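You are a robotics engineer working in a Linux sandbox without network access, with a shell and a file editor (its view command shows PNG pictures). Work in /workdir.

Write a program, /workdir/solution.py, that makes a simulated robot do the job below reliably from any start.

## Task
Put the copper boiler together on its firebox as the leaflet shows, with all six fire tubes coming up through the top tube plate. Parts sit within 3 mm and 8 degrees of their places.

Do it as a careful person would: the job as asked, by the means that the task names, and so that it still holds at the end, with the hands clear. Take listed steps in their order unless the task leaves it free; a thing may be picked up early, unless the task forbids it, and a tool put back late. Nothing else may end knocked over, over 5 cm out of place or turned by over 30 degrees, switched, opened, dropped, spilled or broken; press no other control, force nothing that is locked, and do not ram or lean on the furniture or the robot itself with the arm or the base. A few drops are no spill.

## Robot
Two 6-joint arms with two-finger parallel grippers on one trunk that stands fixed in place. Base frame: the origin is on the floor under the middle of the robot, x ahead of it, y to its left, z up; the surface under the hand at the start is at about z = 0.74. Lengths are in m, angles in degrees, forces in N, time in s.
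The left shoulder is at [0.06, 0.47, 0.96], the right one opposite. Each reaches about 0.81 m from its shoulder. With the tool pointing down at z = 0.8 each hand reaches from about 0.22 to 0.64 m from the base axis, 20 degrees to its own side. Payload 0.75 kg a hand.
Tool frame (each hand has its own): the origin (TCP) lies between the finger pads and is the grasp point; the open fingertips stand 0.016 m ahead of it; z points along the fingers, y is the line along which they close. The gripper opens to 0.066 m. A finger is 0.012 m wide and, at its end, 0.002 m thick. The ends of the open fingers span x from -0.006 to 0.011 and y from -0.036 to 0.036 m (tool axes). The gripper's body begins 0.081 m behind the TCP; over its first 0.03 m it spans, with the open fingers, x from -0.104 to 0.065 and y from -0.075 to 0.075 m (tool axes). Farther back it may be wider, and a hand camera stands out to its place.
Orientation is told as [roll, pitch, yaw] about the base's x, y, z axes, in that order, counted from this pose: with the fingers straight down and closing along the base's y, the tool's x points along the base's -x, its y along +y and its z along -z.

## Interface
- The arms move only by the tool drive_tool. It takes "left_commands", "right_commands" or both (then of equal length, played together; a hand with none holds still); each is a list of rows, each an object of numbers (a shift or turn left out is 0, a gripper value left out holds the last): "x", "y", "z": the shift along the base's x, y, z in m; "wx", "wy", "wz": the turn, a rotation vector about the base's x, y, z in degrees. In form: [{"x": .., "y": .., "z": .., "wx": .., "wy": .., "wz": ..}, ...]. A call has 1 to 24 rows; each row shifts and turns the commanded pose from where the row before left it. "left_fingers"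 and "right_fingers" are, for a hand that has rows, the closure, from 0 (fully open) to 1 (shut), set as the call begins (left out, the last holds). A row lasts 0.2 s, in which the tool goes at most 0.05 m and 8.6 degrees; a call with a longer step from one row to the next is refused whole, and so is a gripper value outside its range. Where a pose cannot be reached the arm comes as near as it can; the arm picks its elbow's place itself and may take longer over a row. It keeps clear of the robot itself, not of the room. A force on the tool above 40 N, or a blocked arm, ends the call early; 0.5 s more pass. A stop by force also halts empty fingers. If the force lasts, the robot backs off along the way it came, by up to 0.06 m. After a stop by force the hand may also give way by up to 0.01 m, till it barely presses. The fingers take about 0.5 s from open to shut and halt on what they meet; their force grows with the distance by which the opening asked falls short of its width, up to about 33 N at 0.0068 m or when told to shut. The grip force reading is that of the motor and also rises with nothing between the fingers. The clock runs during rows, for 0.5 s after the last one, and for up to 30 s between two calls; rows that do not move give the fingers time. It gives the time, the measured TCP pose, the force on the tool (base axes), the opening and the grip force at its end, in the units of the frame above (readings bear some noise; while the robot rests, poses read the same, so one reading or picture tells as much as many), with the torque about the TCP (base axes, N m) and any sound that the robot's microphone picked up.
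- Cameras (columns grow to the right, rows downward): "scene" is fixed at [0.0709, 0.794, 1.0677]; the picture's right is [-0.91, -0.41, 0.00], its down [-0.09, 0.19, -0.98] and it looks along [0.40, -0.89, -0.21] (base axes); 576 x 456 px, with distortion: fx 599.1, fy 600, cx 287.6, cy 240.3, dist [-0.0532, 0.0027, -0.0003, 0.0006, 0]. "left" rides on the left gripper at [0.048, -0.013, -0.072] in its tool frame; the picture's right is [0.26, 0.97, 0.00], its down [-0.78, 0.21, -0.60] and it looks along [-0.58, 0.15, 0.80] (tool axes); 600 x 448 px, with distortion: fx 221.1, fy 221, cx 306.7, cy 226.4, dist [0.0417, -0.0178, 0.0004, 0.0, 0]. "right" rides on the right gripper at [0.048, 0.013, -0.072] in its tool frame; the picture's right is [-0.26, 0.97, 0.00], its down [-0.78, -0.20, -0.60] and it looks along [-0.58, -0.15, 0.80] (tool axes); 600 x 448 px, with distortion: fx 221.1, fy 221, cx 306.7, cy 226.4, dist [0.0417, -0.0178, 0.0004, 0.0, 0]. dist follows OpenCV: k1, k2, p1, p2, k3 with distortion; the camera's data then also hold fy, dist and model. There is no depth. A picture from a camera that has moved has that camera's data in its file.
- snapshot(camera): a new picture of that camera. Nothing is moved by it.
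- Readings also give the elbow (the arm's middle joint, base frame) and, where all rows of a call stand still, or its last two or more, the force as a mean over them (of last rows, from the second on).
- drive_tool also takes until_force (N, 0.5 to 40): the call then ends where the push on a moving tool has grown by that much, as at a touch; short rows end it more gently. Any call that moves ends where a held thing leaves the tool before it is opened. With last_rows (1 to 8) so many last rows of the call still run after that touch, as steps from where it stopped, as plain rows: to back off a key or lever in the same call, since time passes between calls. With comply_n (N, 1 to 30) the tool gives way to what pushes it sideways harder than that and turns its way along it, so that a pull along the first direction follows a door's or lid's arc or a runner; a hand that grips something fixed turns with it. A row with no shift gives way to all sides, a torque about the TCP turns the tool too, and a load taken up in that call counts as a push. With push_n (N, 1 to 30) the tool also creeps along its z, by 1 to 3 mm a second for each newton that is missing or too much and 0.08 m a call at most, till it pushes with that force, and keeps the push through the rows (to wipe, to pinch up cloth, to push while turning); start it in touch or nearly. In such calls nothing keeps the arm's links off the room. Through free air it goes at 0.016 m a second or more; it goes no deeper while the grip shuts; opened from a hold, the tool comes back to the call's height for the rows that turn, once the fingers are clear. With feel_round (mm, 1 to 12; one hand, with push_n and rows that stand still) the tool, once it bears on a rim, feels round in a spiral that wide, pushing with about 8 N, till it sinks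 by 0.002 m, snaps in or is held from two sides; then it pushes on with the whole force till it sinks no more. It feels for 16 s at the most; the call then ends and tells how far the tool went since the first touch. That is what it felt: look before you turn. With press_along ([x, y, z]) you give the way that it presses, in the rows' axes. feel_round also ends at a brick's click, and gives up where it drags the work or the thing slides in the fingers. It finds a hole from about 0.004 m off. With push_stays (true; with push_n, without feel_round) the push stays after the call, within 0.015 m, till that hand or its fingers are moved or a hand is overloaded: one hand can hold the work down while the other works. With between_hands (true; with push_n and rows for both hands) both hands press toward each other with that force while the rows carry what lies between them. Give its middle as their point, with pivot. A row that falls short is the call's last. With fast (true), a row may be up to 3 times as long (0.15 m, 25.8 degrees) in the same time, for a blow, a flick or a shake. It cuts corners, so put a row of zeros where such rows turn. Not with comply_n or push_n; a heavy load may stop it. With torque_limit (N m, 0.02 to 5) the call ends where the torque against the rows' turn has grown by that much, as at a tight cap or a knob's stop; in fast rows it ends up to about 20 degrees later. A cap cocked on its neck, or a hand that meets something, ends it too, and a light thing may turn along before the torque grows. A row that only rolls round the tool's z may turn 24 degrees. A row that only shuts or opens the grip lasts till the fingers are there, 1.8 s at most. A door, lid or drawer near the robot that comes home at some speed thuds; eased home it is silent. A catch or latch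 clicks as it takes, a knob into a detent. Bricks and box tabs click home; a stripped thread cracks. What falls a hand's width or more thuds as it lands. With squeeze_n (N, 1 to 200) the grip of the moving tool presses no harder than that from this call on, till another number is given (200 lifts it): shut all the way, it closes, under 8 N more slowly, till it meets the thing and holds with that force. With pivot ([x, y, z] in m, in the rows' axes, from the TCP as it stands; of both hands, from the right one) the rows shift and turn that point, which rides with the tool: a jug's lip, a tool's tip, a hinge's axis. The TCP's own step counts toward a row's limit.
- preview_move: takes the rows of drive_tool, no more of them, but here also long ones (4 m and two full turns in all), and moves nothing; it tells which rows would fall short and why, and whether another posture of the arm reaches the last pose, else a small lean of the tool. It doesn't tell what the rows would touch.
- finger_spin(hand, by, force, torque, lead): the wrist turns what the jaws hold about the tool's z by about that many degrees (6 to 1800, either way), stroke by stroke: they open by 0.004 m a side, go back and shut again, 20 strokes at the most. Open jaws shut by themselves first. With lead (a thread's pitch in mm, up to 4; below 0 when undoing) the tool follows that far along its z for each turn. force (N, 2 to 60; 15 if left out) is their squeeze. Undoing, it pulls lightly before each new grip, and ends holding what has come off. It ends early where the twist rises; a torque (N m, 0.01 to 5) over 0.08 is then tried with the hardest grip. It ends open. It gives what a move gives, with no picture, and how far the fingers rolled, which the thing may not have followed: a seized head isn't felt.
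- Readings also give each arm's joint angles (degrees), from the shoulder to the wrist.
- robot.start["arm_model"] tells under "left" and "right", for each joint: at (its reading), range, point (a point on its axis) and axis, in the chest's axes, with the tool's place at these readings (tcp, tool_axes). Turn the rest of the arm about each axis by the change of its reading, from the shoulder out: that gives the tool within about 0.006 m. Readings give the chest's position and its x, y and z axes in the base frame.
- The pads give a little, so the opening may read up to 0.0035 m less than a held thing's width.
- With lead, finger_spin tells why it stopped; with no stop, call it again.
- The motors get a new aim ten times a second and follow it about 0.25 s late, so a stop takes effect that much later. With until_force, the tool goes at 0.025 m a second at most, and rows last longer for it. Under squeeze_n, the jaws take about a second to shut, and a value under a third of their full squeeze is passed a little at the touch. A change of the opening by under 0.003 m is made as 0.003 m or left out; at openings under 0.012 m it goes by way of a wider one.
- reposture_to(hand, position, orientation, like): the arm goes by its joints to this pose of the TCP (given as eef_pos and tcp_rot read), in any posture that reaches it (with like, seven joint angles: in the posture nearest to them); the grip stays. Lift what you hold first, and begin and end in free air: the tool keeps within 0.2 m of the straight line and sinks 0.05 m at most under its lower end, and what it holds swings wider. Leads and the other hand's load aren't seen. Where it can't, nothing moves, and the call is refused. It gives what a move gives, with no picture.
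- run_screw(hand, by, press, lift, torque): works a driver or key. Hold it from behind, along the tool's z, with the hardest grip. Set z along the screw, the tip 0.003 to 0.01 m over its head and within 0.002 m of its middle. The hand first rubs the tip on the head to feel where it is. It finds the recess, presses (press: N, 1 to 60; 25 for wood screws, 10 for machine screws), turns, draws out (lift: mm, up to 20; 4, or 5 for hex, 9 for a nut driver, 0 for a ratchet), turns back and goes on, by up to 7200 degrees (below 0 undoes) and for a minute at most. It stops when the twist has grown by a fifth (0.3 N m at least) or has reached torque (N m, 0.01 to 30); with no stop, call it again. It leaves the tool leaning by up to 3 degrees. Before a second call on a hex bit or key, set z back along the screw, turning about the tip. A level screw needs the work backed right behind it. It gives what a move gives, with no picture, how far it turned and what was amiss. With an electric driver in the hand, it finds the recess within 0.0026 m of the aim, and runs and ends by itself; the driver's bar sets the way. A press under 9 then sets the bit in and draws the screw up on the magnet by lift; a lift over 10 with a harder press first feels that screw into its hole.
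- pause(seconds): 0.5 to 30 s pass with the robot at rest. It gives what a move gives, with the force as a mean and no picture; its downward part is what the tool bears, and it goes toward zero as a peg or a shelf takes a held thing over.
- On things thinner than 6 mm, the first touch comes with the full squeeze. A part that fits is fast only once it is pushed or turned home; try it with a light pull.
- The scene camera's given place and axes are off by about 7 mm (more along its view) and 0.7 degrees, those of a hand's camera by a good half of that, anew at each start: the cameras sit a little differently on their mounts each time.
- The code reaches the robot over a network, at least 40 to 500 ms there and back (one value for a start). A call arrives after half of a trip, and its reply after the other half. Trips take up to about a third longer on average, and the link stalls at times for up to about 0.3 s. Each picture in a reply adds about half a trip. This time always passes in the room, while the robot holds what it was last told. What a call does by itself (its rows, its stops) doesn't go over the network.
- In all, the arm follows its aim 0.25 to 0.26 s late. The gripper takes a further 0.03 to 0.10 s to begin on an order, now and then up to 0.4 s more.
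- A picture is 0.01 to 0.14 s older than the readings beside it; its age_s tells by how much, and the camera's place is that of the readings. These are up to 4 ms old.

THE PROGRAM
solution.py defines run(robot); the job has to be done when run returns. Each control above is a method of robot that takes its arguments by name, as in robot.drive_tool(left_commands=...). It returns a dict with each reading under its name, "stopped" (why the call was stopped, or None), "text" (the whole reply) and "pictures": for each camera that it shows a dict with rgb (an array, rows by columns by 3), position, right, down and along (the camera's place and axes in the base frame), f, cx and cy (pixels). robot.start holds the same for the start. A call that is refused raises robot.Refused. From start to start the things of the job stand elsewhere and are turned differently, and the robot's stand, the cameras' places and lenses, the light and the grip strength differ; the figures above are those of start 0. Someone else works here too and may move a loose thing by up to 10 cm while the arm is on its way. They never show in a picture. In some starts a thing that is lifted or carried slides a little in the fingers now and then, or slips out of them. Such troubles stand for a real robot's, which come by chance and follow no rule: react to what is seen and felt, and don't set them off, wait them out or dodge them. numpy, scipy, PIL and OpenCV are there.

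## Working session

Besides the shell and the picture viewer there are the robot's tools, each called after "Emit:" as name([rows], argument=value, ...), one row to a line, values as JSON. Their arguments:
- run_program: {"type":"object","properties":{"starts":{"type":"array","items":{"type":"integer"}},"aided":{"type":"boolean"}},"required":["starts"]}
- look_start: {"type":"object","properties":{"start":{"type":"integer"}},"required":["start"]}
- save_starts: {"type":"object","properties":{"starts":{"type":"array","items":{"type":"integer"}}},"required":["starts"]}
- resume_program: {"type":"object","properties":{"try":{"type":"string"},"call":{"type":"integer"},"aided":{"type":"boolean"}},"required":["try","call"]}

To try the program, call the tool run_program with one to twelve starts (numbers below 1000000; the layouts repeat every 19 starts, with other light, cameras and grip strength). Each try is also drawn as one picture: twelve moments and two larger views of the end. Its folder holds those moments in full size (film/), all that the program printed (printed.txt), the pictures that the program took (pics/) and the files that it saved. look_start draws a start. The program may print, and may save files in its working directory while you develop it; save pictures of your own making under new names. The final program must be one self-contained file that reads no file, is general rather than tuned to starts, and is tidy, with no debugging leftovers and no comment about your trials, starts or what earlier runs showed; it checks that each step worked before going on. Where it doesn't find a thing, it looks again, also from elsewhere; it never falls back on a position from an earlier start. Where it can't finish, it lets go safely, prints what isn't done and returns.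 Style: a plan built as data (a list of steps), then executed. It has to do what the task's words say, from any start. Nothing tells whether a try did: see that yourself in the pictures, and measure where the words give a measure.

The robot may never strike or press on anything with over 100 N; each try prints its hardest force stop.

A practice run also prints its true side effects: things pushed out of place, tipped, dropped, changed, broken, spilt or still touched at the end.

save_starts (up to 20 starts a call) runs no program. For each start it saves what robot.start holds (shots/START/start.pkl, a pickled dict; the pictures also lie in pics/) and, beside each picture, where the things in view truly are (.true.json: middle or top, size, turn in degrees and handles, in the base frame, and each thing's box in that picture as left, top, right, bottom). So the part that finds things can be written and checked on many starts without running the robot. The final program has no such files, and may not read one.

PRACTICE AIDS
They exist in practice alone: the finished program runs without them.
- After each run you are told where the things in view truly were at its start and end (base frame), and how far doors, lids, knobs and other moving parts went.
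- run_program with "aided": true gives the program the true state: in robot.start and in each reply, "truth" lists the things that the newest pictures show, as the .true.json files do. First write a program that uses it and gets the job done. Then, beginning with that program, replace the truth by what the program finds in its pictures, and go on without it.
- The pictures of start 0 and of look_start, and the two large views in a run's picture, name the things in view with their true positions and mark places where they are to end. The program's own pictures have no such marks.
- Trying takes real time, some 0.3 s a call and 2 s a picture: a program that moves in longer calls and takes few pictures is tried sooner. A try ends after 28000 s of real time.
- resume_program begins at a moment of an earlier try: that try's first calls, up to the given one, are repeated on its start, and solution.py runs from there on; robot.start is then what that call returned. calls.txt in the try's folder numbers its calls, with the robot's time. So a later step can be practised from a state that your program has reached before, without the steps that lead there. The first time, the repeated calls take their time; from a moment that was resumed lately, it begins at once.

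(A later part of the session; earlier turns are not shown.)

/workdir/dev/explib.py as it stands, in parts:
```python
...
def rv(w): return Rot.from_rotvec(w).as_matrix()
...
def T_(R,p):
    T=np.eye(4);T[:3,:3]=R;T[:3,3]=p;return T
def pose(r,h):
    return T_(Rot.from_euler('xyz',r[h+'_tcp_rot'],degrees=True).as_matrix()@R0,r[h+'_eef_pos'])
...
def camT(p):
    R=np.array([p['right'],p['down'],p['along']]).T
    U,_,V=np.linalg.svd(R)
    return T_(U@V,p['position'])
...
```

```bash
cd /workdir/dev; cat > a2.py <<'EOF'
from explib import *
import sys
np.set_printoptions(precision=2,suppress=True,linewidth=200,sign=' ',floatmode='fixed')
L=pickle.load(open(sys.argv[1]+'/log.pkl','rb'))
n=0
st={}
for e in L[1:]:
    if 'qt' not in e: continue
    h=e['h'];M=pose(e['r'],h);err=(M[:3,3]-e['T'][:3,3])*1000
    st.setdefault((h,e['tag']),[]).append(err)
    n+=1
    if len(sys.argv)>2 and int(sys.argv[2])<=n<int(sys.argv[3]):
        print(h[0],e['tag'].ljust(3),err,'want',np.degrees(e['qt']-e['q0'])[:5],'lag',np.degrees(e['lag'])[:5],'err',np.degrees(e['qt']-e['q1'])[:5])
for k,v in st.items():
    v=np.array(v);print(k,len(v),'rms',np.sqrt((v**2).mean(0)),'max',np.abs(v).max(0))
EOF
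python3 a2.py ../runs/005_start4 5 35; python3 a2.py ../runs/005_start9; cat ../runs/005_start4/printed.txt | head
```

```text
r v0  [-0.47 -2.11 -4.62] want [ -3.99   2.75 -10.18   6.40  12.01] lag [-0.30  0.30 -0.75  0.20  0.05] err [ 0.17 -0.32 -0.27 -0.31  0.02]
r v1  [ 0.43  1.09  0.18] want [ 0.17 -0.32 -0.27 -0.31  0.02] lag [ 0.27 -2.26 -0.94 -0.40 -0.11] err [-0.08 -0.11  0.10  0.38  0.19]
r v2  [ 0.33 -2.21 -1.82] want [-0.08 -0.11  0.10  0.38  0.19] lag [-0.18 -2.34  0.14 -0.01  0.06] err [ 0.15  0.03 -0.43  0.39  0.28]
r v3  [-0.67  0.19 -0.12] want [ 0.15  0.03 -0.43  0.39  0.28] lag [ 0.21 -1.12 -0.87  0.26  0.26] err [-0.04  0.05 -0.10 -0.12  0.09]
r v0  [-0.05  0.72 -0.19] want [-0.11 -2.05 -8.00 14.26 18.52] lag [ 0.05 -2.32 -0.94  0.18  0.32] err [-0.01 -0.10  0.10 -0.14  0.04]
r v1  [-0.35  0.42 -0.19] want [-0.01 -0.10  0.10 -0.14  0.04] lag [ 0.05 -2.39 -0.16 -0.14  0.35] err [-0.03 -0.06  0.08 -0.10 -0.07]
r v2  [ 0.05  0.42  0.11] want [-0.03 -0.06  0.08 -0.10 -0.07] lag [-0.08 -2.43 -0.10 -0.21 -0.29] err [ 0.01 -0.06  0.11 -0.11 -0.07]
r v3  [ 0.15  0.32  0.61] want [ 0.01 -0.06  0.11 -0.11 -0.07] lag [ 0.06 -2.47 -0.02 -0.28 -0.34] err [ 0.01 -0.01  0.12 -0.09 -0.06]
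r v0  [ 1.81  1.97 -2.88] want [ -5.63  27.99 -44.98   4.49  31.94] lag [-0.07  0.07 -0.87  0.08  0.30] err [-0.06 -1.10  1.50  0.17 -0.63]
r v1  [ 1.41  1.77 -4.58] want [-0.06 -1.10  1.50  0.17 -0.63] lag [-0.12 -2.48  0.06  0.20 -0.38] err [-0.04 -1.06  1.08  0.06 -0.30]
r v2  [ 0.41  0.47 -6.08] want [-0.04 -1.06  1.08  0.06 -0.30] lag [-0.15 -2.88  0.46  0.24 -0.59] err [ 0.04 -0.67  0.09 -0.11  0.22]
r v3  [ 0.21 -0.13 -0.18] want [ 0.04 -0.67  0.09 -0.11  0.22] lag [ 0.18 -3.28  0.52 -0.35 -0.10] err [-0.06  0.09 -0.19  0.24  0.18]
r f0  [ 0.88  0.40 -0.67] want [-0.12 -0.14 -0.52  0.25  0.73] lag [-0.12 -3.22 -0.47  0.16  0.02] err [ 0.06 -0.07 -0.02 -0.06  0.30]
r f1  [-0.02  0.40 -0.77] want [ 0.06 -0.07 -0.02 -0.06  0.30] lag [ 0.14 -3.27 -0.05 -0.18  0.23] err [-0.06 -0.01 -0.13  0.09  0.21]
r f2  [-0.82 -0.50 -1.27] want [-0.06 -0.01 -0.13  0.09  0.21] lag [-0.08 -1.80 -0.49  0.12  0.38] err [-0.06  0.00 -0.24  0.08 -0.03]
r f0  [-0.84 -0.47  0.90] want [-0.88 -1.00  2.68  0.15 -1.94] lag [-0.12 -3.27  0.39  0.18 -0.44] err [ 0.02  0.35 -0.48 -0.13  0.18]
r f1  [-0.44 -0.87  0.00] want [ 0.02  0.35 -0.48 -0.13  0.18] lag [-0.01 -0.33 -0.65 -0.11  0.36] err [ 0.01  0.07 -0.10  0.06 -0.21]
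r f2  [-0.14 -0.47  0.30] want [ 0.01  0.07 -0.10  0.06 -0.21] lag [-0.01 -0.28 -0.72  0.09 -0.31] err [ 0.01  0.04 -0.00  0.03 -0.12]
r f0  [ 0.29  1.00 -1.44] want [-0.04 -0.34  0.55  0.03 -0.31] lag [-0.11 -3.02  0.06  0.11 -0.40] err [-0.05 -0.21  0.11 -0.02  0.19]
r f1  [-0.21  0.30 -2.54] want [-0.05 -0.21  0.11 -0.02  0.19] lag [-0.14 -3.17  0.13  0.01  0.21] err [-0.02 -0.03 -0.43 -0.04  0.49]
r f2  [-0.61 -0.50  3.76] want [-0.02 -0.03 -0.43 -0.04  0.49] lag [-0.03 -3.19 -0.73 -0.07  0.56] err [-0.02  0.21  0.36  0.04 -0.67]
r v0  [ 1.75  0.80  4.85] want [  6.88 -28.24  38.28   1.51 -24.69] lag [ 0.10 -3.05 -0.17  0.09 -0.26] err [ 0.16  0.32  0.31 -0.16  0.12]
r v1  [-0.55 -0.40 -0.05] want [ 0.16  0.32  0.31 -0.16  0.12] lag [ 0.21 -0.26  0.05 -0.04  0.16] err [-0.04 -0.01  0.07  0.02 -0.30]
r v2  [ 0.25 -0.70 -1.05] want [-0.04 -0.01  0.07  0.02 -0.30] lag [-0.16 -1.54  0.10 -0.02 -0.18] err [ 0.07 -0.02 -0.15  0.02  0.07]
r v3  [-0.45 -0.80 -0.45] want [ 0.07 -0.02 -0.15  0.02  0.07] lag [ 0.18 -1.54 -0.48 -0.02 -0.05] err [ 0.00  0.01 -0.04  0.05 -0.21]
r v0  [-1.08  0.05  1.63] want [  2.18  -0.79  16.46 -12.83 -30.31] lag [ 0.18 -0.27 -0.01 -0.03 -0.13] err [-0.14  0.32 -0.24  0.31  0.16]
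r v1  [-1.08 -1.75 -1.37] want [-0.14  0.32 -0.24  0.31  0.16] lag [-0.11 -0.04 -0.51 -0.02 -0.20] err [-0.05  0.08 -0.23  0.25 -0.33]
r v2  [-0.78 -0.75 -1.47] want [-0.05  0.08 -0.23  0.25 -0.33] lag [-0.14  0.01 -0.67  0.15 -0.02] err [ 0.06 -0.02 -0.16 -0.48 -0.02]
r v3  [ 0.12  0.55  0.53] want [ 0.06 -0.02 -0.16 -0.48 -0.02] lag [ 0.08 -1.41 -0.78  0.19 -0.23] err [ 0.06  0.00  0.10 -0.49  0.01]
r v0  [ 0.56  0.93  0.50] want [ -4.17   0.62 -11.87   5.54  26.71] lag [-0.10 -0.01 -0.71 -0.18 -0.43] err [-0.08 -0.14  0.27  0.18 -0.11]
('right', 'v0') 22 rms [ 1.15  1.12  2.83] max [ 2.28  2.60  7.09]
('right', 'v1') 22 rms [ 0.90  0.87  2.01] max [ 1.89  1.77  4.87]
('right', 'v2') 14 rms [ 0.62  1.45  2.65] max [ 1.45  4.61  6.08]
('right', 'v3') 14 rms [ 0.63  0.45  1.28] max [ 1.55  0.84  3.37]
('right', 'f0') 9 rms [ 0.61  0.59  0.89] max [ 0.88  1.00  1.44]
('right', 'f1') 9 rms [ 0.89  0.72  1.34] max [ 1.90  1.26  2.54]
('right', 'f2') 9 rms [ 0.59  0.65  1.74] max [ 1.00  1.16  3.76]
('right', 'park') 1 rms [ 0.10  2.10  6.30] max [ 0.10  2.10  6.30]
('left', 'v0') 22 rms [ 0.95  0.96  3.53] max [  2.63   2.22  11.52]
('left', 'v1') 22 rms [ 0.81  1.01  3.31] max [  1.75   3.07  10.32]
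('left', 'v2') 14 rms [ 1.14  0.72  4.67] max [  3.63   1.63  16.12]
('left', 'v3') 14 rms [ 0.70  0.72  2.00] max [ 1.52  1.07  6.32]
('left', 'f0') 9 rms [ 0.83  0.47  1.76] max [ 1.48  0.95  4.07]
('left', 'f1') 9 rms [ 0.57  0.63  1.26] max [ 1.12  1.08  2.68]
('left', 'f2') 9 rms [ 0.42  0.74  1.31] max [ 0.81  1.15  2.38]
('left', 'park') 1 rms [ 0.00  0.30  6.90] max [ 0.00  0.30  6.90]
('right', 'up') 2 rms [ 0.35  0.69  1.06] max [ 0.42  0.91  1.50]
('left', 'up') 2 rms [ 1.28  1.43  1.70] max [ 1.80  2.01  1.80]
('right', 'v0') 22 rms [ 1.33  1.53  2.92] max [ 2.87  4.51  8.55]
('right', 'v1') 22 rms [ 0.90  1.25  2.25] max [ 2.30  2.62  7.75]
('right', 'v2') 14 rms [ 0.95  0.89  3.25] max [  1.97   2.28  10.55]
('right', 'v3') 14 rms [ 0.68  0.91  1.71] max [ 1.26  2.55  3.35]
('right', 'f0') 9 rms [ 0.69  1.31  1.33] max [ 1.06  2.28  3.10]
('right', 'f1') 9 rms [ 0.76  0.60  1.02] max [ 1.09  1.08  2.64]
('right', 'f2') 9 rms [ 0.90  0.91  1.75] max [ 1.37  1.68  3.20]
('right', 'park') 1 rms [ 0.50  1.60  5.70] max [ 0.50  1.60  5.70]
('left', 'v0') 22 rms [ 1.37  1.02  3.91] max [  2.88   2.09  10.53]
('left', 'v1') 22 rms [ 0.85  1.11  3.45] max [  2.01   2.51  13.43]
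('left', 'v2') 14 rms [ 0.94  1.13  4.06] max [  2.43   2.25  10.31]
('left', 'v3') 14 rms [ 0.68  1.01  1.86] max [ 1.15  2.21  3.52]
('left', 'f0') 9 rms [ 1.07  1.28  0.75] max [ 1.77  2.78  1.36]
('left', 'f1') 9 rms [ 0.29  1.02  0.99] max [ 0.71  2.32  1.77]
('left', 'f2') 9 rms [ 0.77  0.73  0.92] max [ 1.37  1.46  2.02]
('left', 'park') 1 rms [ 1.30  1.80  8.80] max [ 1.30  1.80  8.80]
('right', 'up') 2 rms [ 2.26  0.81  0.96] max [ 2.67  1.07  1.10]
('left', 'up') 2 rms [ 0.40  0.43  1.81] max [ 0.45  0.58  2.00]
```

```bash
cd /workdir/dev; python3 - <<'EOF'
import pickle,cv2,numpy as np
from explib import *
def crop(e,c,half,S=420):
    p=e['pic'];C=camT(p);v=C[:3,:3].T@(np.array(c)-C[:3,3])
    u=v[:2]/v[2]*221+[306.7,226.4];r=half/v[2]*221*1.25
    M=np.array([[-S/2/r,0,S/2+u[0]*S/2/r],[0,-S/2/r,S/2+u[1]*S/2/r]])
    return cv2.warpAffine(p['rgb'][:,:,::-1],M,(S,S),flags=cv2.INTER_CUBIC)
L=pickle.load(open('../runs/005_start9/log.pkl','rb'))
tr={t['name']:np.array(t['centre']) for t in L[0]['r']['truth']}
rows=[]
for nm,half in (('top tube plate',0.04),('black smoke hood',0.04),('copper boiler shell',0.06),('brass topped funnel pipe',0.045)):
    rows.append(np.hstack([crop(e,tr[nm],half,380) for e in L if 'pic' in e and e['tag']==nm]))
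cv2.imwrite('../v/a.png',np.vstack(rows))
P=[e for e in L if 'pic' in e and e['tag']=='fb']
P.sort(key=lambda e:np.linalg.norm(e['pic']['position']-tr['boiler firebox']))
cv2.imwrite('../v/b.png',np.vstack([np.hstack([crop(e,tr['boiler firebox']+[0,0,0.02],0.05,500) for e in P[i:i+3]]) for i in (0,3)]))
EOF
```

```text
(no output)
```

View /workdir/v/a.png

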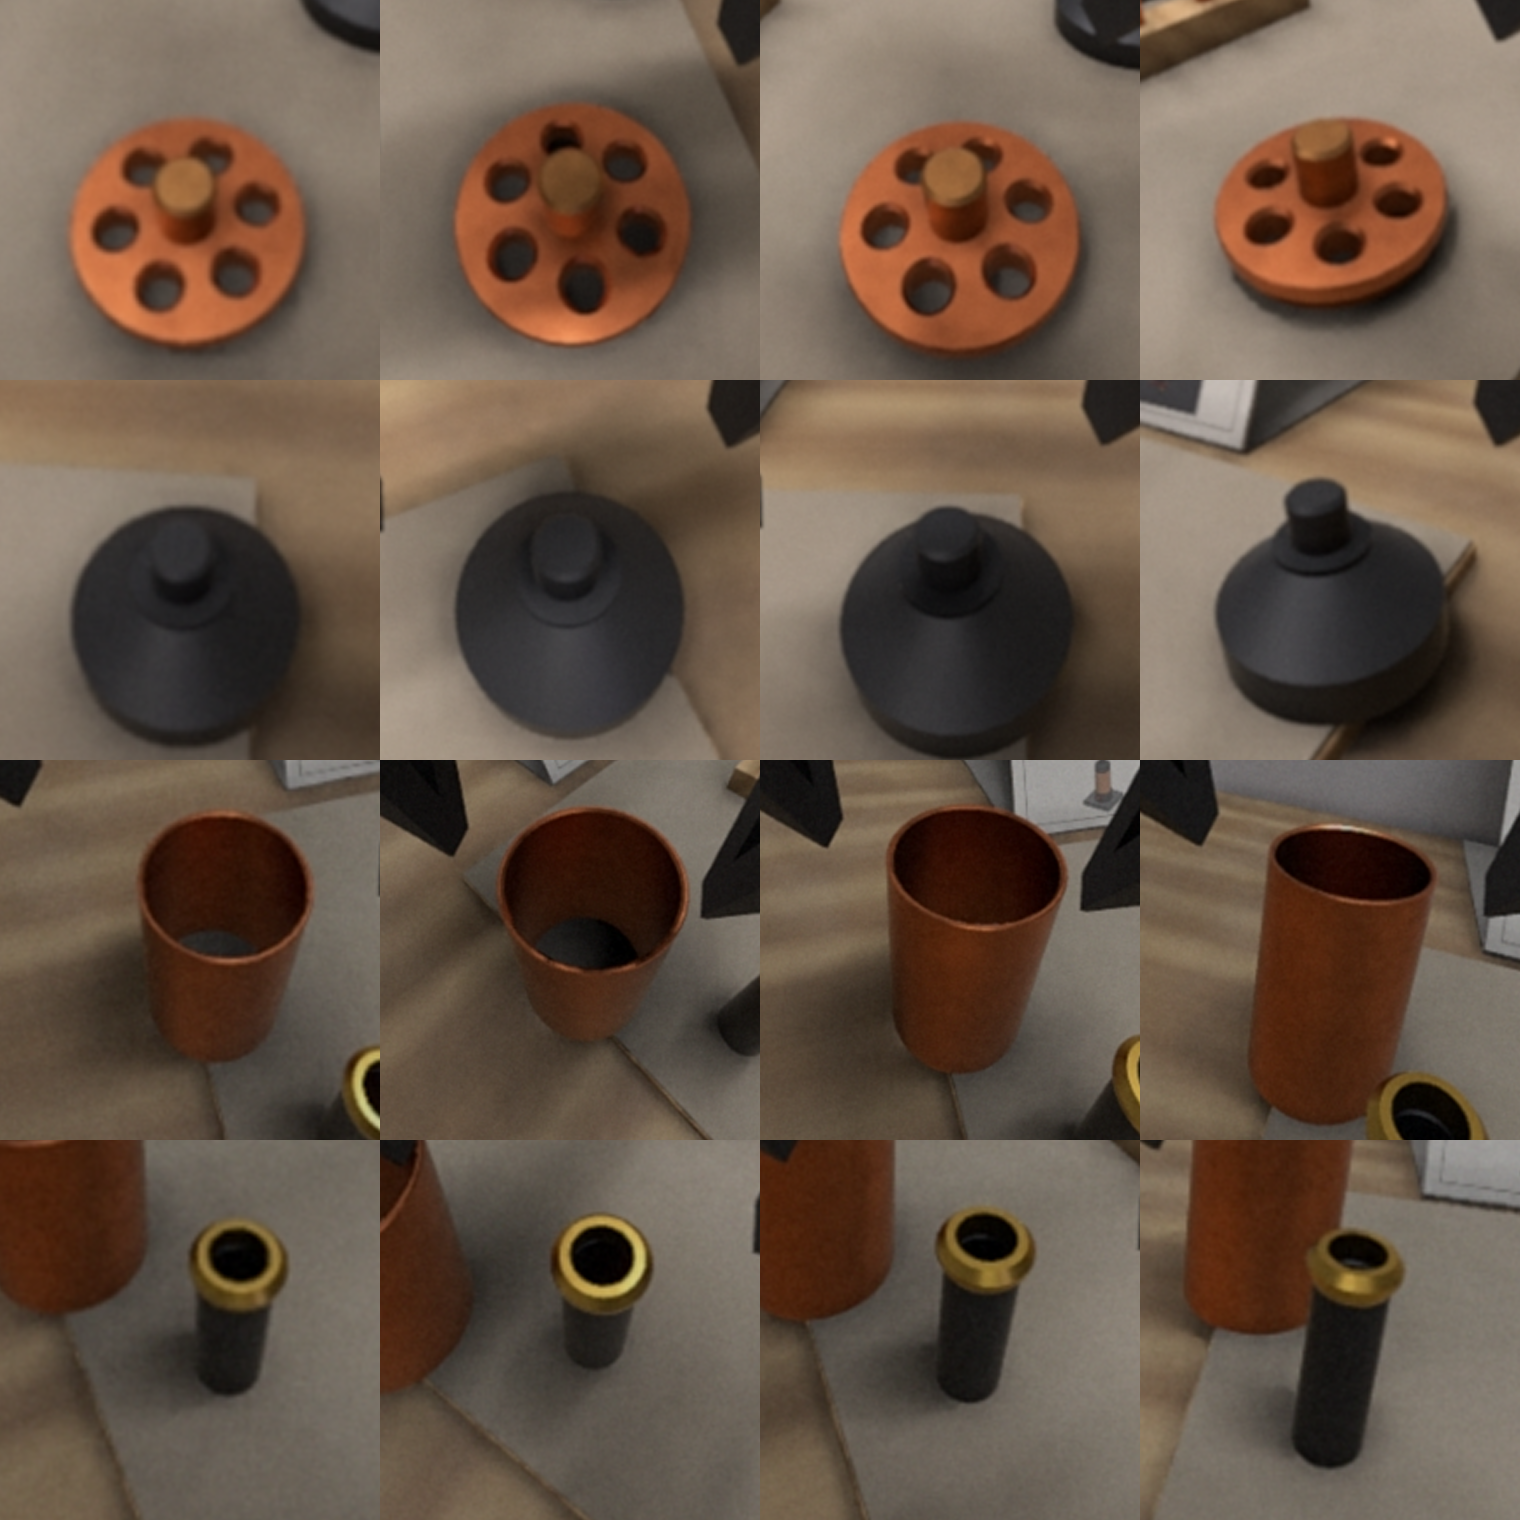

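View /workdir/v/b.png

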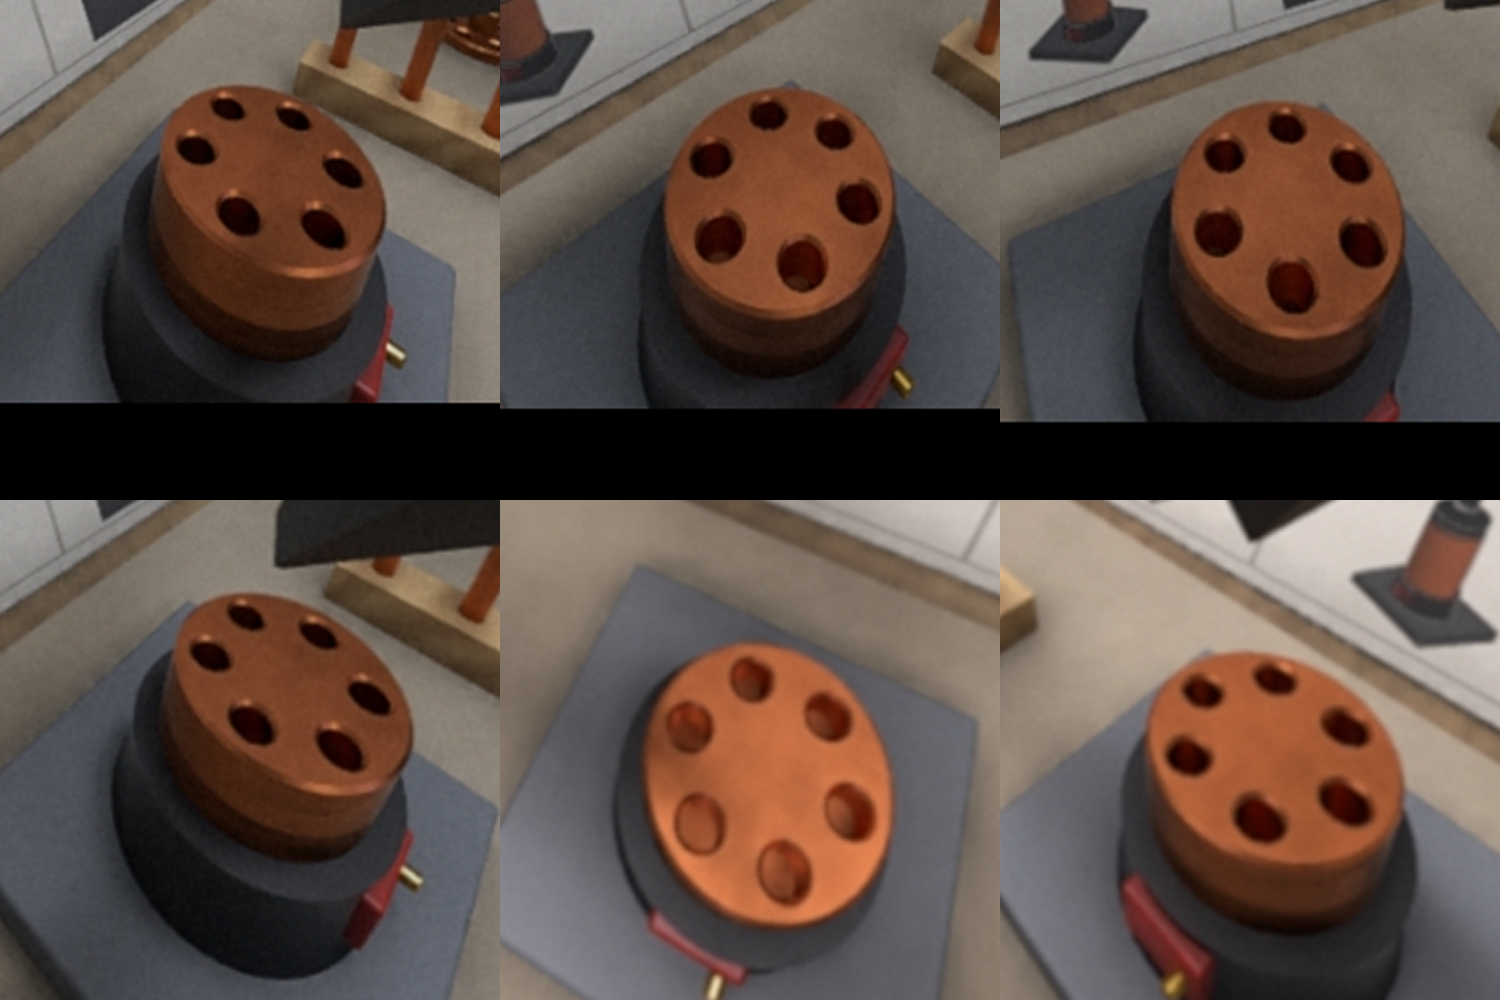

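```bash
cd /workdir/dev; cat > vis0.py <<'EOF'
import numpy as np, cv2
from explib import rv, lg, T_, camT, pose
inv=np.linalg.inv
def app(T,P): return P@T[:3,:3].T+T[:3,3]
class Pic:
    def __init__(s,p):
        s.p=p;s.f=np.array([p['f'],p['fy']]);s.c=np.array([p['cx'],p['cy']]);s.k=p['dist']
        s.rgb=cv2.GaussianBlur(p['rgb'].astype(np.float32),(0,0),0.6)
        s.h,s.w=s.rgb.shape[:2]
    def proj(s,P):
        z=np.maximum(P[...,2],1e-4);x=P[...,0]/z;y=P[...,1]/z;r=np.minimum(x*x+y*y,3.6);k=s.k
        d=1+k[0]*r+k[1]*r*r
        return np.stack([x*d+2*k[2]*x*y+k[3]*(r+2*x*x),y*d+k[2]*(r+2*y*y)+2*k[3]*x*y],-1)*s.f+s.c
    def ray(s,u):
        u=np.atleast_2d(u).astype(float);P=np.c_[(u-s.c)/s.f,np.ones(len(u))]
        for _ in range(20): P[:,:2]+=(u-s.proj(P))/s.f
        return P/np.linalg.norm(P,axis=1)[:,None]
    def at(s,u,img=None):
        u=u.astype(np.float32)
        return cv2.remap(s.rgb if img is None else img,u[...,0],u[...,1],cv2.INTER_LINEAR,borderMode=cv2.BORDER_REPLICATE)
# edge primitives: (type, kind, params)
def samples(edges,eye,n=1.0):
    X=[];Tn=[];O=[];K=[]
    for j,(ty,kind,a) in enumerate(edges):
        if ty=='ring':
            cx,cy,r,z,out=a[:5];m=int(a[5]*n)
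            t=np.arange(m)*2*np.pi/m;e=np.c_[np.cos(t),np.sin(t),0*t]
            x=e*r+[cx,cy,z];tn=np.c_[-e[:,1],e[:,0],0*t];o=e*out[0]+[0,0,out[1]]
        elif ty=='limb':
            cx,cy,r0,z0,r1,z1,m=a;m=int(m*n)
            d=np.hypot(eye[0]-cx,eye[1]-cy);az=np.arctan2(eye[1]-cy,eye[0]-cx)
            c=np.clip((r0+(r1-r0)/(z1-z0)*(eye[2]-z0))/d,-1,1);f=(np.arange(m)+.5)/m
            x=[];tn=[];o=[]
            for sg in (1,-1):
                t=az+sg*np.arccos(c);e=np.array([np.cos(t),np.sin(t),0])
                p0=e*r0+[cx,cy,z0];p1=e*r1+[cx,cy,z1]
                x.append(p0+f[:,None]*(p1-p0));tn.append(np.tile((p1-p0)/np.linalg.norm(p1-p0),(m,1)));o.append(np.tile(e,(m,1)))
            x,tn,o=map(np.vstack,(x,tn,o))
        else:
            p0,p1,o,m=a;p0=np.array(p0);p1=np.array(p1);m=int(m*n);f=(np.arange(m)+.5)/m
            x=p0+f[:,None]*(p1-p0);tn=np.tile((p1-p0)/np.linalg.norm(p1-p0),(m,1));o=np.tile(o,(m,1))
        X.append(x);Tn.append(tn);O.append(o);K.append(np.full(len(x),j))
    return np.vstack(X),np.vstack(Tn),np.vstack(O).astype(float),np.concatenate(K)
def hit(solids,eye,P):
    """first hit parameter t along eye->P (inf if none)"""
    D=P-eye;best=np.full(len(P),np.inf)
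    with np.errstate(all='ignore'):
      for ty,a in solids:
        if ty=='box':
            t0=(np.array(a[0])-eye)/D;t1=(np.array(a[1])-eye)/D
            lo=np.minimum(t0,t1).max(1);hi=np.maximum(t0,t1).min(1)
            best=np.where((lo<hi)&(lo>0),np.minimum(best,lo),best)
        else:
            cx,cy,prof=a;e=eye-[cx,cy,0]
            for (r0,z0),(r1,z1) in zip(prof[:-1],prof[1:]):
                if abs(z1-z0)<1e-9:
                    t=(z0-e[2])/D[:,2];r=np.hypot(e[0]+t*D[:,0],e[1]+t*D[:,1])
                    best=np.where((t>0)&(r>=min(r0,r1))&(r<=max(r0,r1)),np.minimum(best,t),best)
                else:
                    k=(r1-r0)/(z1-z0);re=r0+k*(e[2]-z0)
                    A=D[:,0]**2+D[:,1]**2-(k*D[:,2])**2;B=e[0]*D[:,0]+e[1]*D[:,1]-re*k*D[:,2];C=e[0]**2+e[1]**2-re**2
                    q=np.sqrt(B*B-A*C)
                    for t in ((-B-q)/A,(-B+q)/A):
                        z=e[2]+t*D[:,2]
                        best=np.where((t>0)&(z>=min(z0,z1))&(z<=max(z0,z1)),np.minimum(best,t),best)
    return best
KW={'copper':np.array([1,-1,0])/0.3,'hole':np.ones(3)/3/0.45,'black':-np.ones(3)/3/0.4,'blue':np.array([-1,0,1])/0.2,'brass':np.array([0,1,-1])/0.5,'wood':np.array([1,0,-1])/0.2}
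def visible(edges,solids,eye,X,Tn,O,K):
    v=X-eye;n=np.cross(v,Tn);n/=np.linalg.norm(n,axis=1)[:,None]
    sg=np.sign((n*O).sum(1));n*=sg[:,None]
    d=np.linalg.norm(v,axis=1)
    hole=np.array([e[1]=='hole' for e in edges])[K]
    tout=hit(solids,eye,X+n*0.0006);tin=hit(solids,eye,X-n*0.0003)
    ok=np.where(hole,(hit(solids,eye,X)-1)*d>-0.002,((tout-1)*d>0.0002)&((tin-1)*d>-0.006))
    return ok,n
def search(pic,u,nn,W,L):
    s=np.arange(-L-3,L+3.01,0.5);tt=np.c_[-nn[:,1],nn[:,0]]
    g=u[:,None,:]+s[None,:,None]*nn[:,None,:]
    I=sum(pic.at(g+tt[:,None,:]*k) for k in (-1,0,1))/3
    l=np.log(I+8)
    G=np.linalg.norm(I[:,7:-5]-I[:,5:-7],axis=2)
    sc=np.clip(((l[:,2:-10]-l[:,10:-2])*W[:,None,:]).sum(2),0,1)
    s=s[6:-6]
    pk=np.zeros_like(G,bool);pk[:,1:-1]=(G[:,1:-1]>=G[:,:-2])&(G[:,1:-1]>G[:,2:])
    val=pk*sc*np.exp(-0.5*(s/(0.6*L))**2)*G**0.5
    j=np.clip(val.argmax(1),1,len(s)-2);i=np.arange(len(u))
    a,b,c=G[i,j-1],G[i,j],G[i,j+1]
    off=s[j]+0.25*np.clip((a-c)/np.minimum(a-2*b+c,-1e-6),-1,1)
    return off,sc[i,j]*pk[i,j]
def prep(pic,M,edges,solids,mask=None):
    eye=inv(M)[:3,3]
    X,Tn,O,K=samples(edges,eye);ok,n=visible(edges,solids,eye,X,Tn,O,K)
    Pc=app(M,X);u=pic.proj(Pc);t=pic.proj(app(M,X+Tn*1e-4))-u;o=pic.proj(app(M,X+n*1e-4))-u
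    nn=np.c_[-t[:,1],t[:,0]];nn/=np.linalg.norm(nn,axis=1)[:,None]+1e-12;nn*=np.sign((nn*o).sum(1))[:,None]
    ok&=(Pc[:,2]>0.02)&(u[:,0]>4)&(u[:,1]>4)&(u[:,0]<pic.w-5)&(u[:,1]<pic.h-5)
    if mask is not None: ok&=mask[np.clip(u[:,1].astype(int),0,pic.h-1),np.clip(u[:,0].astype(int),0,pic.w-1)]==0
    W=np.array([KW[e[1]] for e in edges])[K]
    idx=np.flatnonzero(ok)
    return X[idx],u[idx],nn[idx],W[idx],K[idx],idx
def twist(x,c=np.zeros(3)):
    R=rv(x[3:]);return T_(R,x[:3]+c-R@c)
def coarse(pic,M,edges,solids,mask=None,R=30):
    X,u,nn,W,K,_=prep(pic,M,edges,solids,mask)
    l=np.log(pic.rgb+8);best=(-1,)
    g=np.arange(-R,R+1,2.);S=np.stack(np.meshgrid(g,g),-1).reshape(-1,2)
    c=M[:3,3]/np.linalg.norm(M[:3,3])
    for ro in np.radians([-4,-2,0,2,4]):
        uu=pic.proj(app(T_(rv(c*ro),[0,0,0])@M,X))
        p=uu[None]+S[:,None]
        sc=np.clip(((pic.at(p-2*nn,l)-pic.at(p+2*nn,l))*W).sum(2),0,1).mean(1)
        if sc.max()>best[0]: best=(sc.max(),ro,S[sc.argmax()])
    u0=pic.proj(M[:3,3]);r=pic.ray(u0+best[2])[0]
    return T_(rv(np.cross(c,r))@rv(c*best[1]),[0,0,0])@M,best[0]
def refine(pic,M,edges,solids,mask=None,Ls=(8,6,4,3,2,2)):
    for L in Ls:
        X,u,nn,W,K,idx=prep(pic,M,edges,solids,mask)
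        off,w=search(pic,u,nn,W,L);m=u+nn*off[:,None]
        for it in range(3):
            f=lambda M_:((pic.proj(app(M_,X))-m)*nn).sum(1)
            r=f(M);J=np.array([(f(M@twist(e*1e-5))-r)/1e-5 for e in np.eye(6)]).T
            ww=w/(1+(r/(0.25*L))**2)
            H=J.T@(J*ww[:,None])+np.diag([1e4]*3+[100]*3)
            M=M@twist(-np.linalg.solve(H,J.T@(ww*r)))
    r=((pic.proj(app(M,X))-m)*nn).sum(1)
    return M,dict(X=X,m=m,nn=nn,w=w,r=r,K=K,idx=idx,u=pic.proj(app(M,X)),H=H)
def draw(pic,fits,box=None,S=3):
    im=cv2.resize(pic.p['rgb'][:,:,::-1],None,fx=S,fy=S,interpolation=cv2.INTER_CUBIC)
    for d in fits:
        for u,w,r in zip(d['u'],d['w'],d['r']):
            cv2.circle(im,tuple(((u+0.5)*S*8-4).astype(int)),8,(0,255,0) if w>0.3 and abs(r)<1 else (255,0,255),-1,cv2.LINE_AA,3)
    if box is not None: im=im[box[1]*S:box[3]*S,box[0]*S:box[2]*S]
    return im
EOF
cat > g0.py <<'EOF'
from vis0 import *
G0=dict(bx=55,by=60,bh=10,kr=33,kh=45,cr=27,ch=69,hr=18.7,hs=5.2,hz=69.5,tr=4.5,tz=88.5,ty=135,tx=-30,tp=34)
def station(g,tubes=True):
    g={k:v/1000 for k,v in g.items()}
    bx,by,bh=g['bx'],g['by'],g['bh']
    E=[];S=[('box',([-bx,-by,0],[bx,by,bh])),('rev',(0,0,[(g['kr'],bh),(g['kr'],g['kh']),(g['cr'],g['kh']),(g['cr'],g['ch']),(g['cr']-0.001,0.07),(0,0.07)]))]
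    for sx,sy in ((1,0),(-1,0),(0,1),(0,-1)):
        c=np.array([sx*bx,sy*by,0]);t=np.array([abs(sy)*bx,abs(sx)*by,0])*0.93
        E.append(('line','blue',(c-t+[0,0,bh],c+t+[0,0,bh],[sx,sy,1],20)))
    E.append(('limb','black',(0,0,g['kr'],bh,g['kr'],g['kh'],6)))
    E.append(('ring','black',(0,0,g['kr'],bh,(1,-1),50)))
    E.append(('limb','copper',(0,0,g['cr'],g['kh']+0.005,g['cr'],g['ch'],6)))
    E.append(('ring','copper',(0,0,g['cr'],g['ch'],(1,1),60)))
    for i in range(6):
        a=np.radians(30+60*i);E.append(('ring','hole',(g['hr']*np.cos(a),g['hr']*np.sin(a),g['hs'],g['hz'],(-1,0),14)))
    if tubes:
      for sy in (1,-1):
        for i in (-1,0,1):
            x,y=g['tx']+i*g['tp'],sy*g['ty']
            E.append(('limb','copper',(x,y,g['tr'],0.024,g['tr'],g['tz']-0.003,8)))
            E.append(('ring','copper',(x,y,g['tr'],g['tz'],(1,1),12)))
            S.append(('rev',(x,y,[(g['tr'],0.02),(g['tr'],g['tz']),(0,g['tz'])])))
    return E,S
def fingermask(rgb):
    d=(cv2.GaussianBlur(rgb,(0,0),1.5).max(2)<55).astype(np.uint8);d[:150]=0
    n,lab=cv2.connectedComponents(d);keep=set(lab[-1])|set(lab[150:,0])|set(lab[150:,-1]);keep.discard(0)
    return cv2.dilate(np.isin(lab,list(keep)).astype(np.uint8),np.ones((9,9),np.uint8))
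if __name__=='__main__':
    import pickle,sys
    np.set_printoptions(precision=2,suppress=True,linewidth=200,sign=' ',floatmode='fixed')
    out=[]
    for run in sys.argv[1:]:
        L=pickle.load(open(run+'/log.pkl','rb'))
        tr={t['name']:np.array(t['centre']) for t in L[0]['r']['truth']}
        F=T_(np.eye(3),tr['boiler firebox']-[0,0,0.035]);E,S=station(G0)
        for e in L:
            if 'pic' in e and e['tag'] in('fb','fine'):
                pic=Pic(e['pic']);C=camT(e['pic']);mk=fingermask(e['pic']['rgb'])
                M,sc=coarse(pic,inv(C)@F,E,S,mk);M,d=refine(pic,M,E,S,mk)
                good=(d['w']>0.3)&(abs(d['r'])<1)
                out.append(dict(run=run,e=e,pic=pic,M=M,F=F,mk=mk,good=good.mean(),d=d))
    print(np.array([o['good'] for o in out]))
    pickle.dump([{k:v for k,v in o.items() if k not in('pic',)} for o in out],open('fits0.pkl','wb'))
    cv2.imwrite('../v/a.png',np.vstack([draw(out[i]['pic'],[out[i]['d']],(0,0,600,260)) for i in (1,30)]))
EOF
time python3 g0.py ../runs/005_start4 ../runs/005_start9
```

```text
[ 0.69  0.63  0.72  0.84  0.81  0.81  0.79  0.81  0.70  0.73  0.81  0.81  0.81  0.82  0.77  0.71  0.76  0.75  0.77  0.75  0.76  0.80  0.74  0.85  0.76  0.78  0.76  0.77  0.76  0.76  0.66  0.74  0.67
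  0.82  0.83  0.80  0.81  0.82  0.77  0.77  0.77  0.75  0.75  0.75  0.74  0.66  0.67  0.64  0.76  0.78  0.82  0.78  0.76  0.85  0.70  0.72  0.84  0.80  0.80  0.81  0.77  0.70  0.72  0.73  0.73  0.71
  0.75  0.82  0.82  0.85  0.62  0.71  0.71  0.72  0.74  0.73  0.68  0.74  0.80  0.73  0.73  0.74  0.73  0.72  0.83  0.87  0.62  0.60  0.61  0.62  0.65  0.73]
real	0m9.:00s
user	0m9.741s
sys	0m1.369s
```

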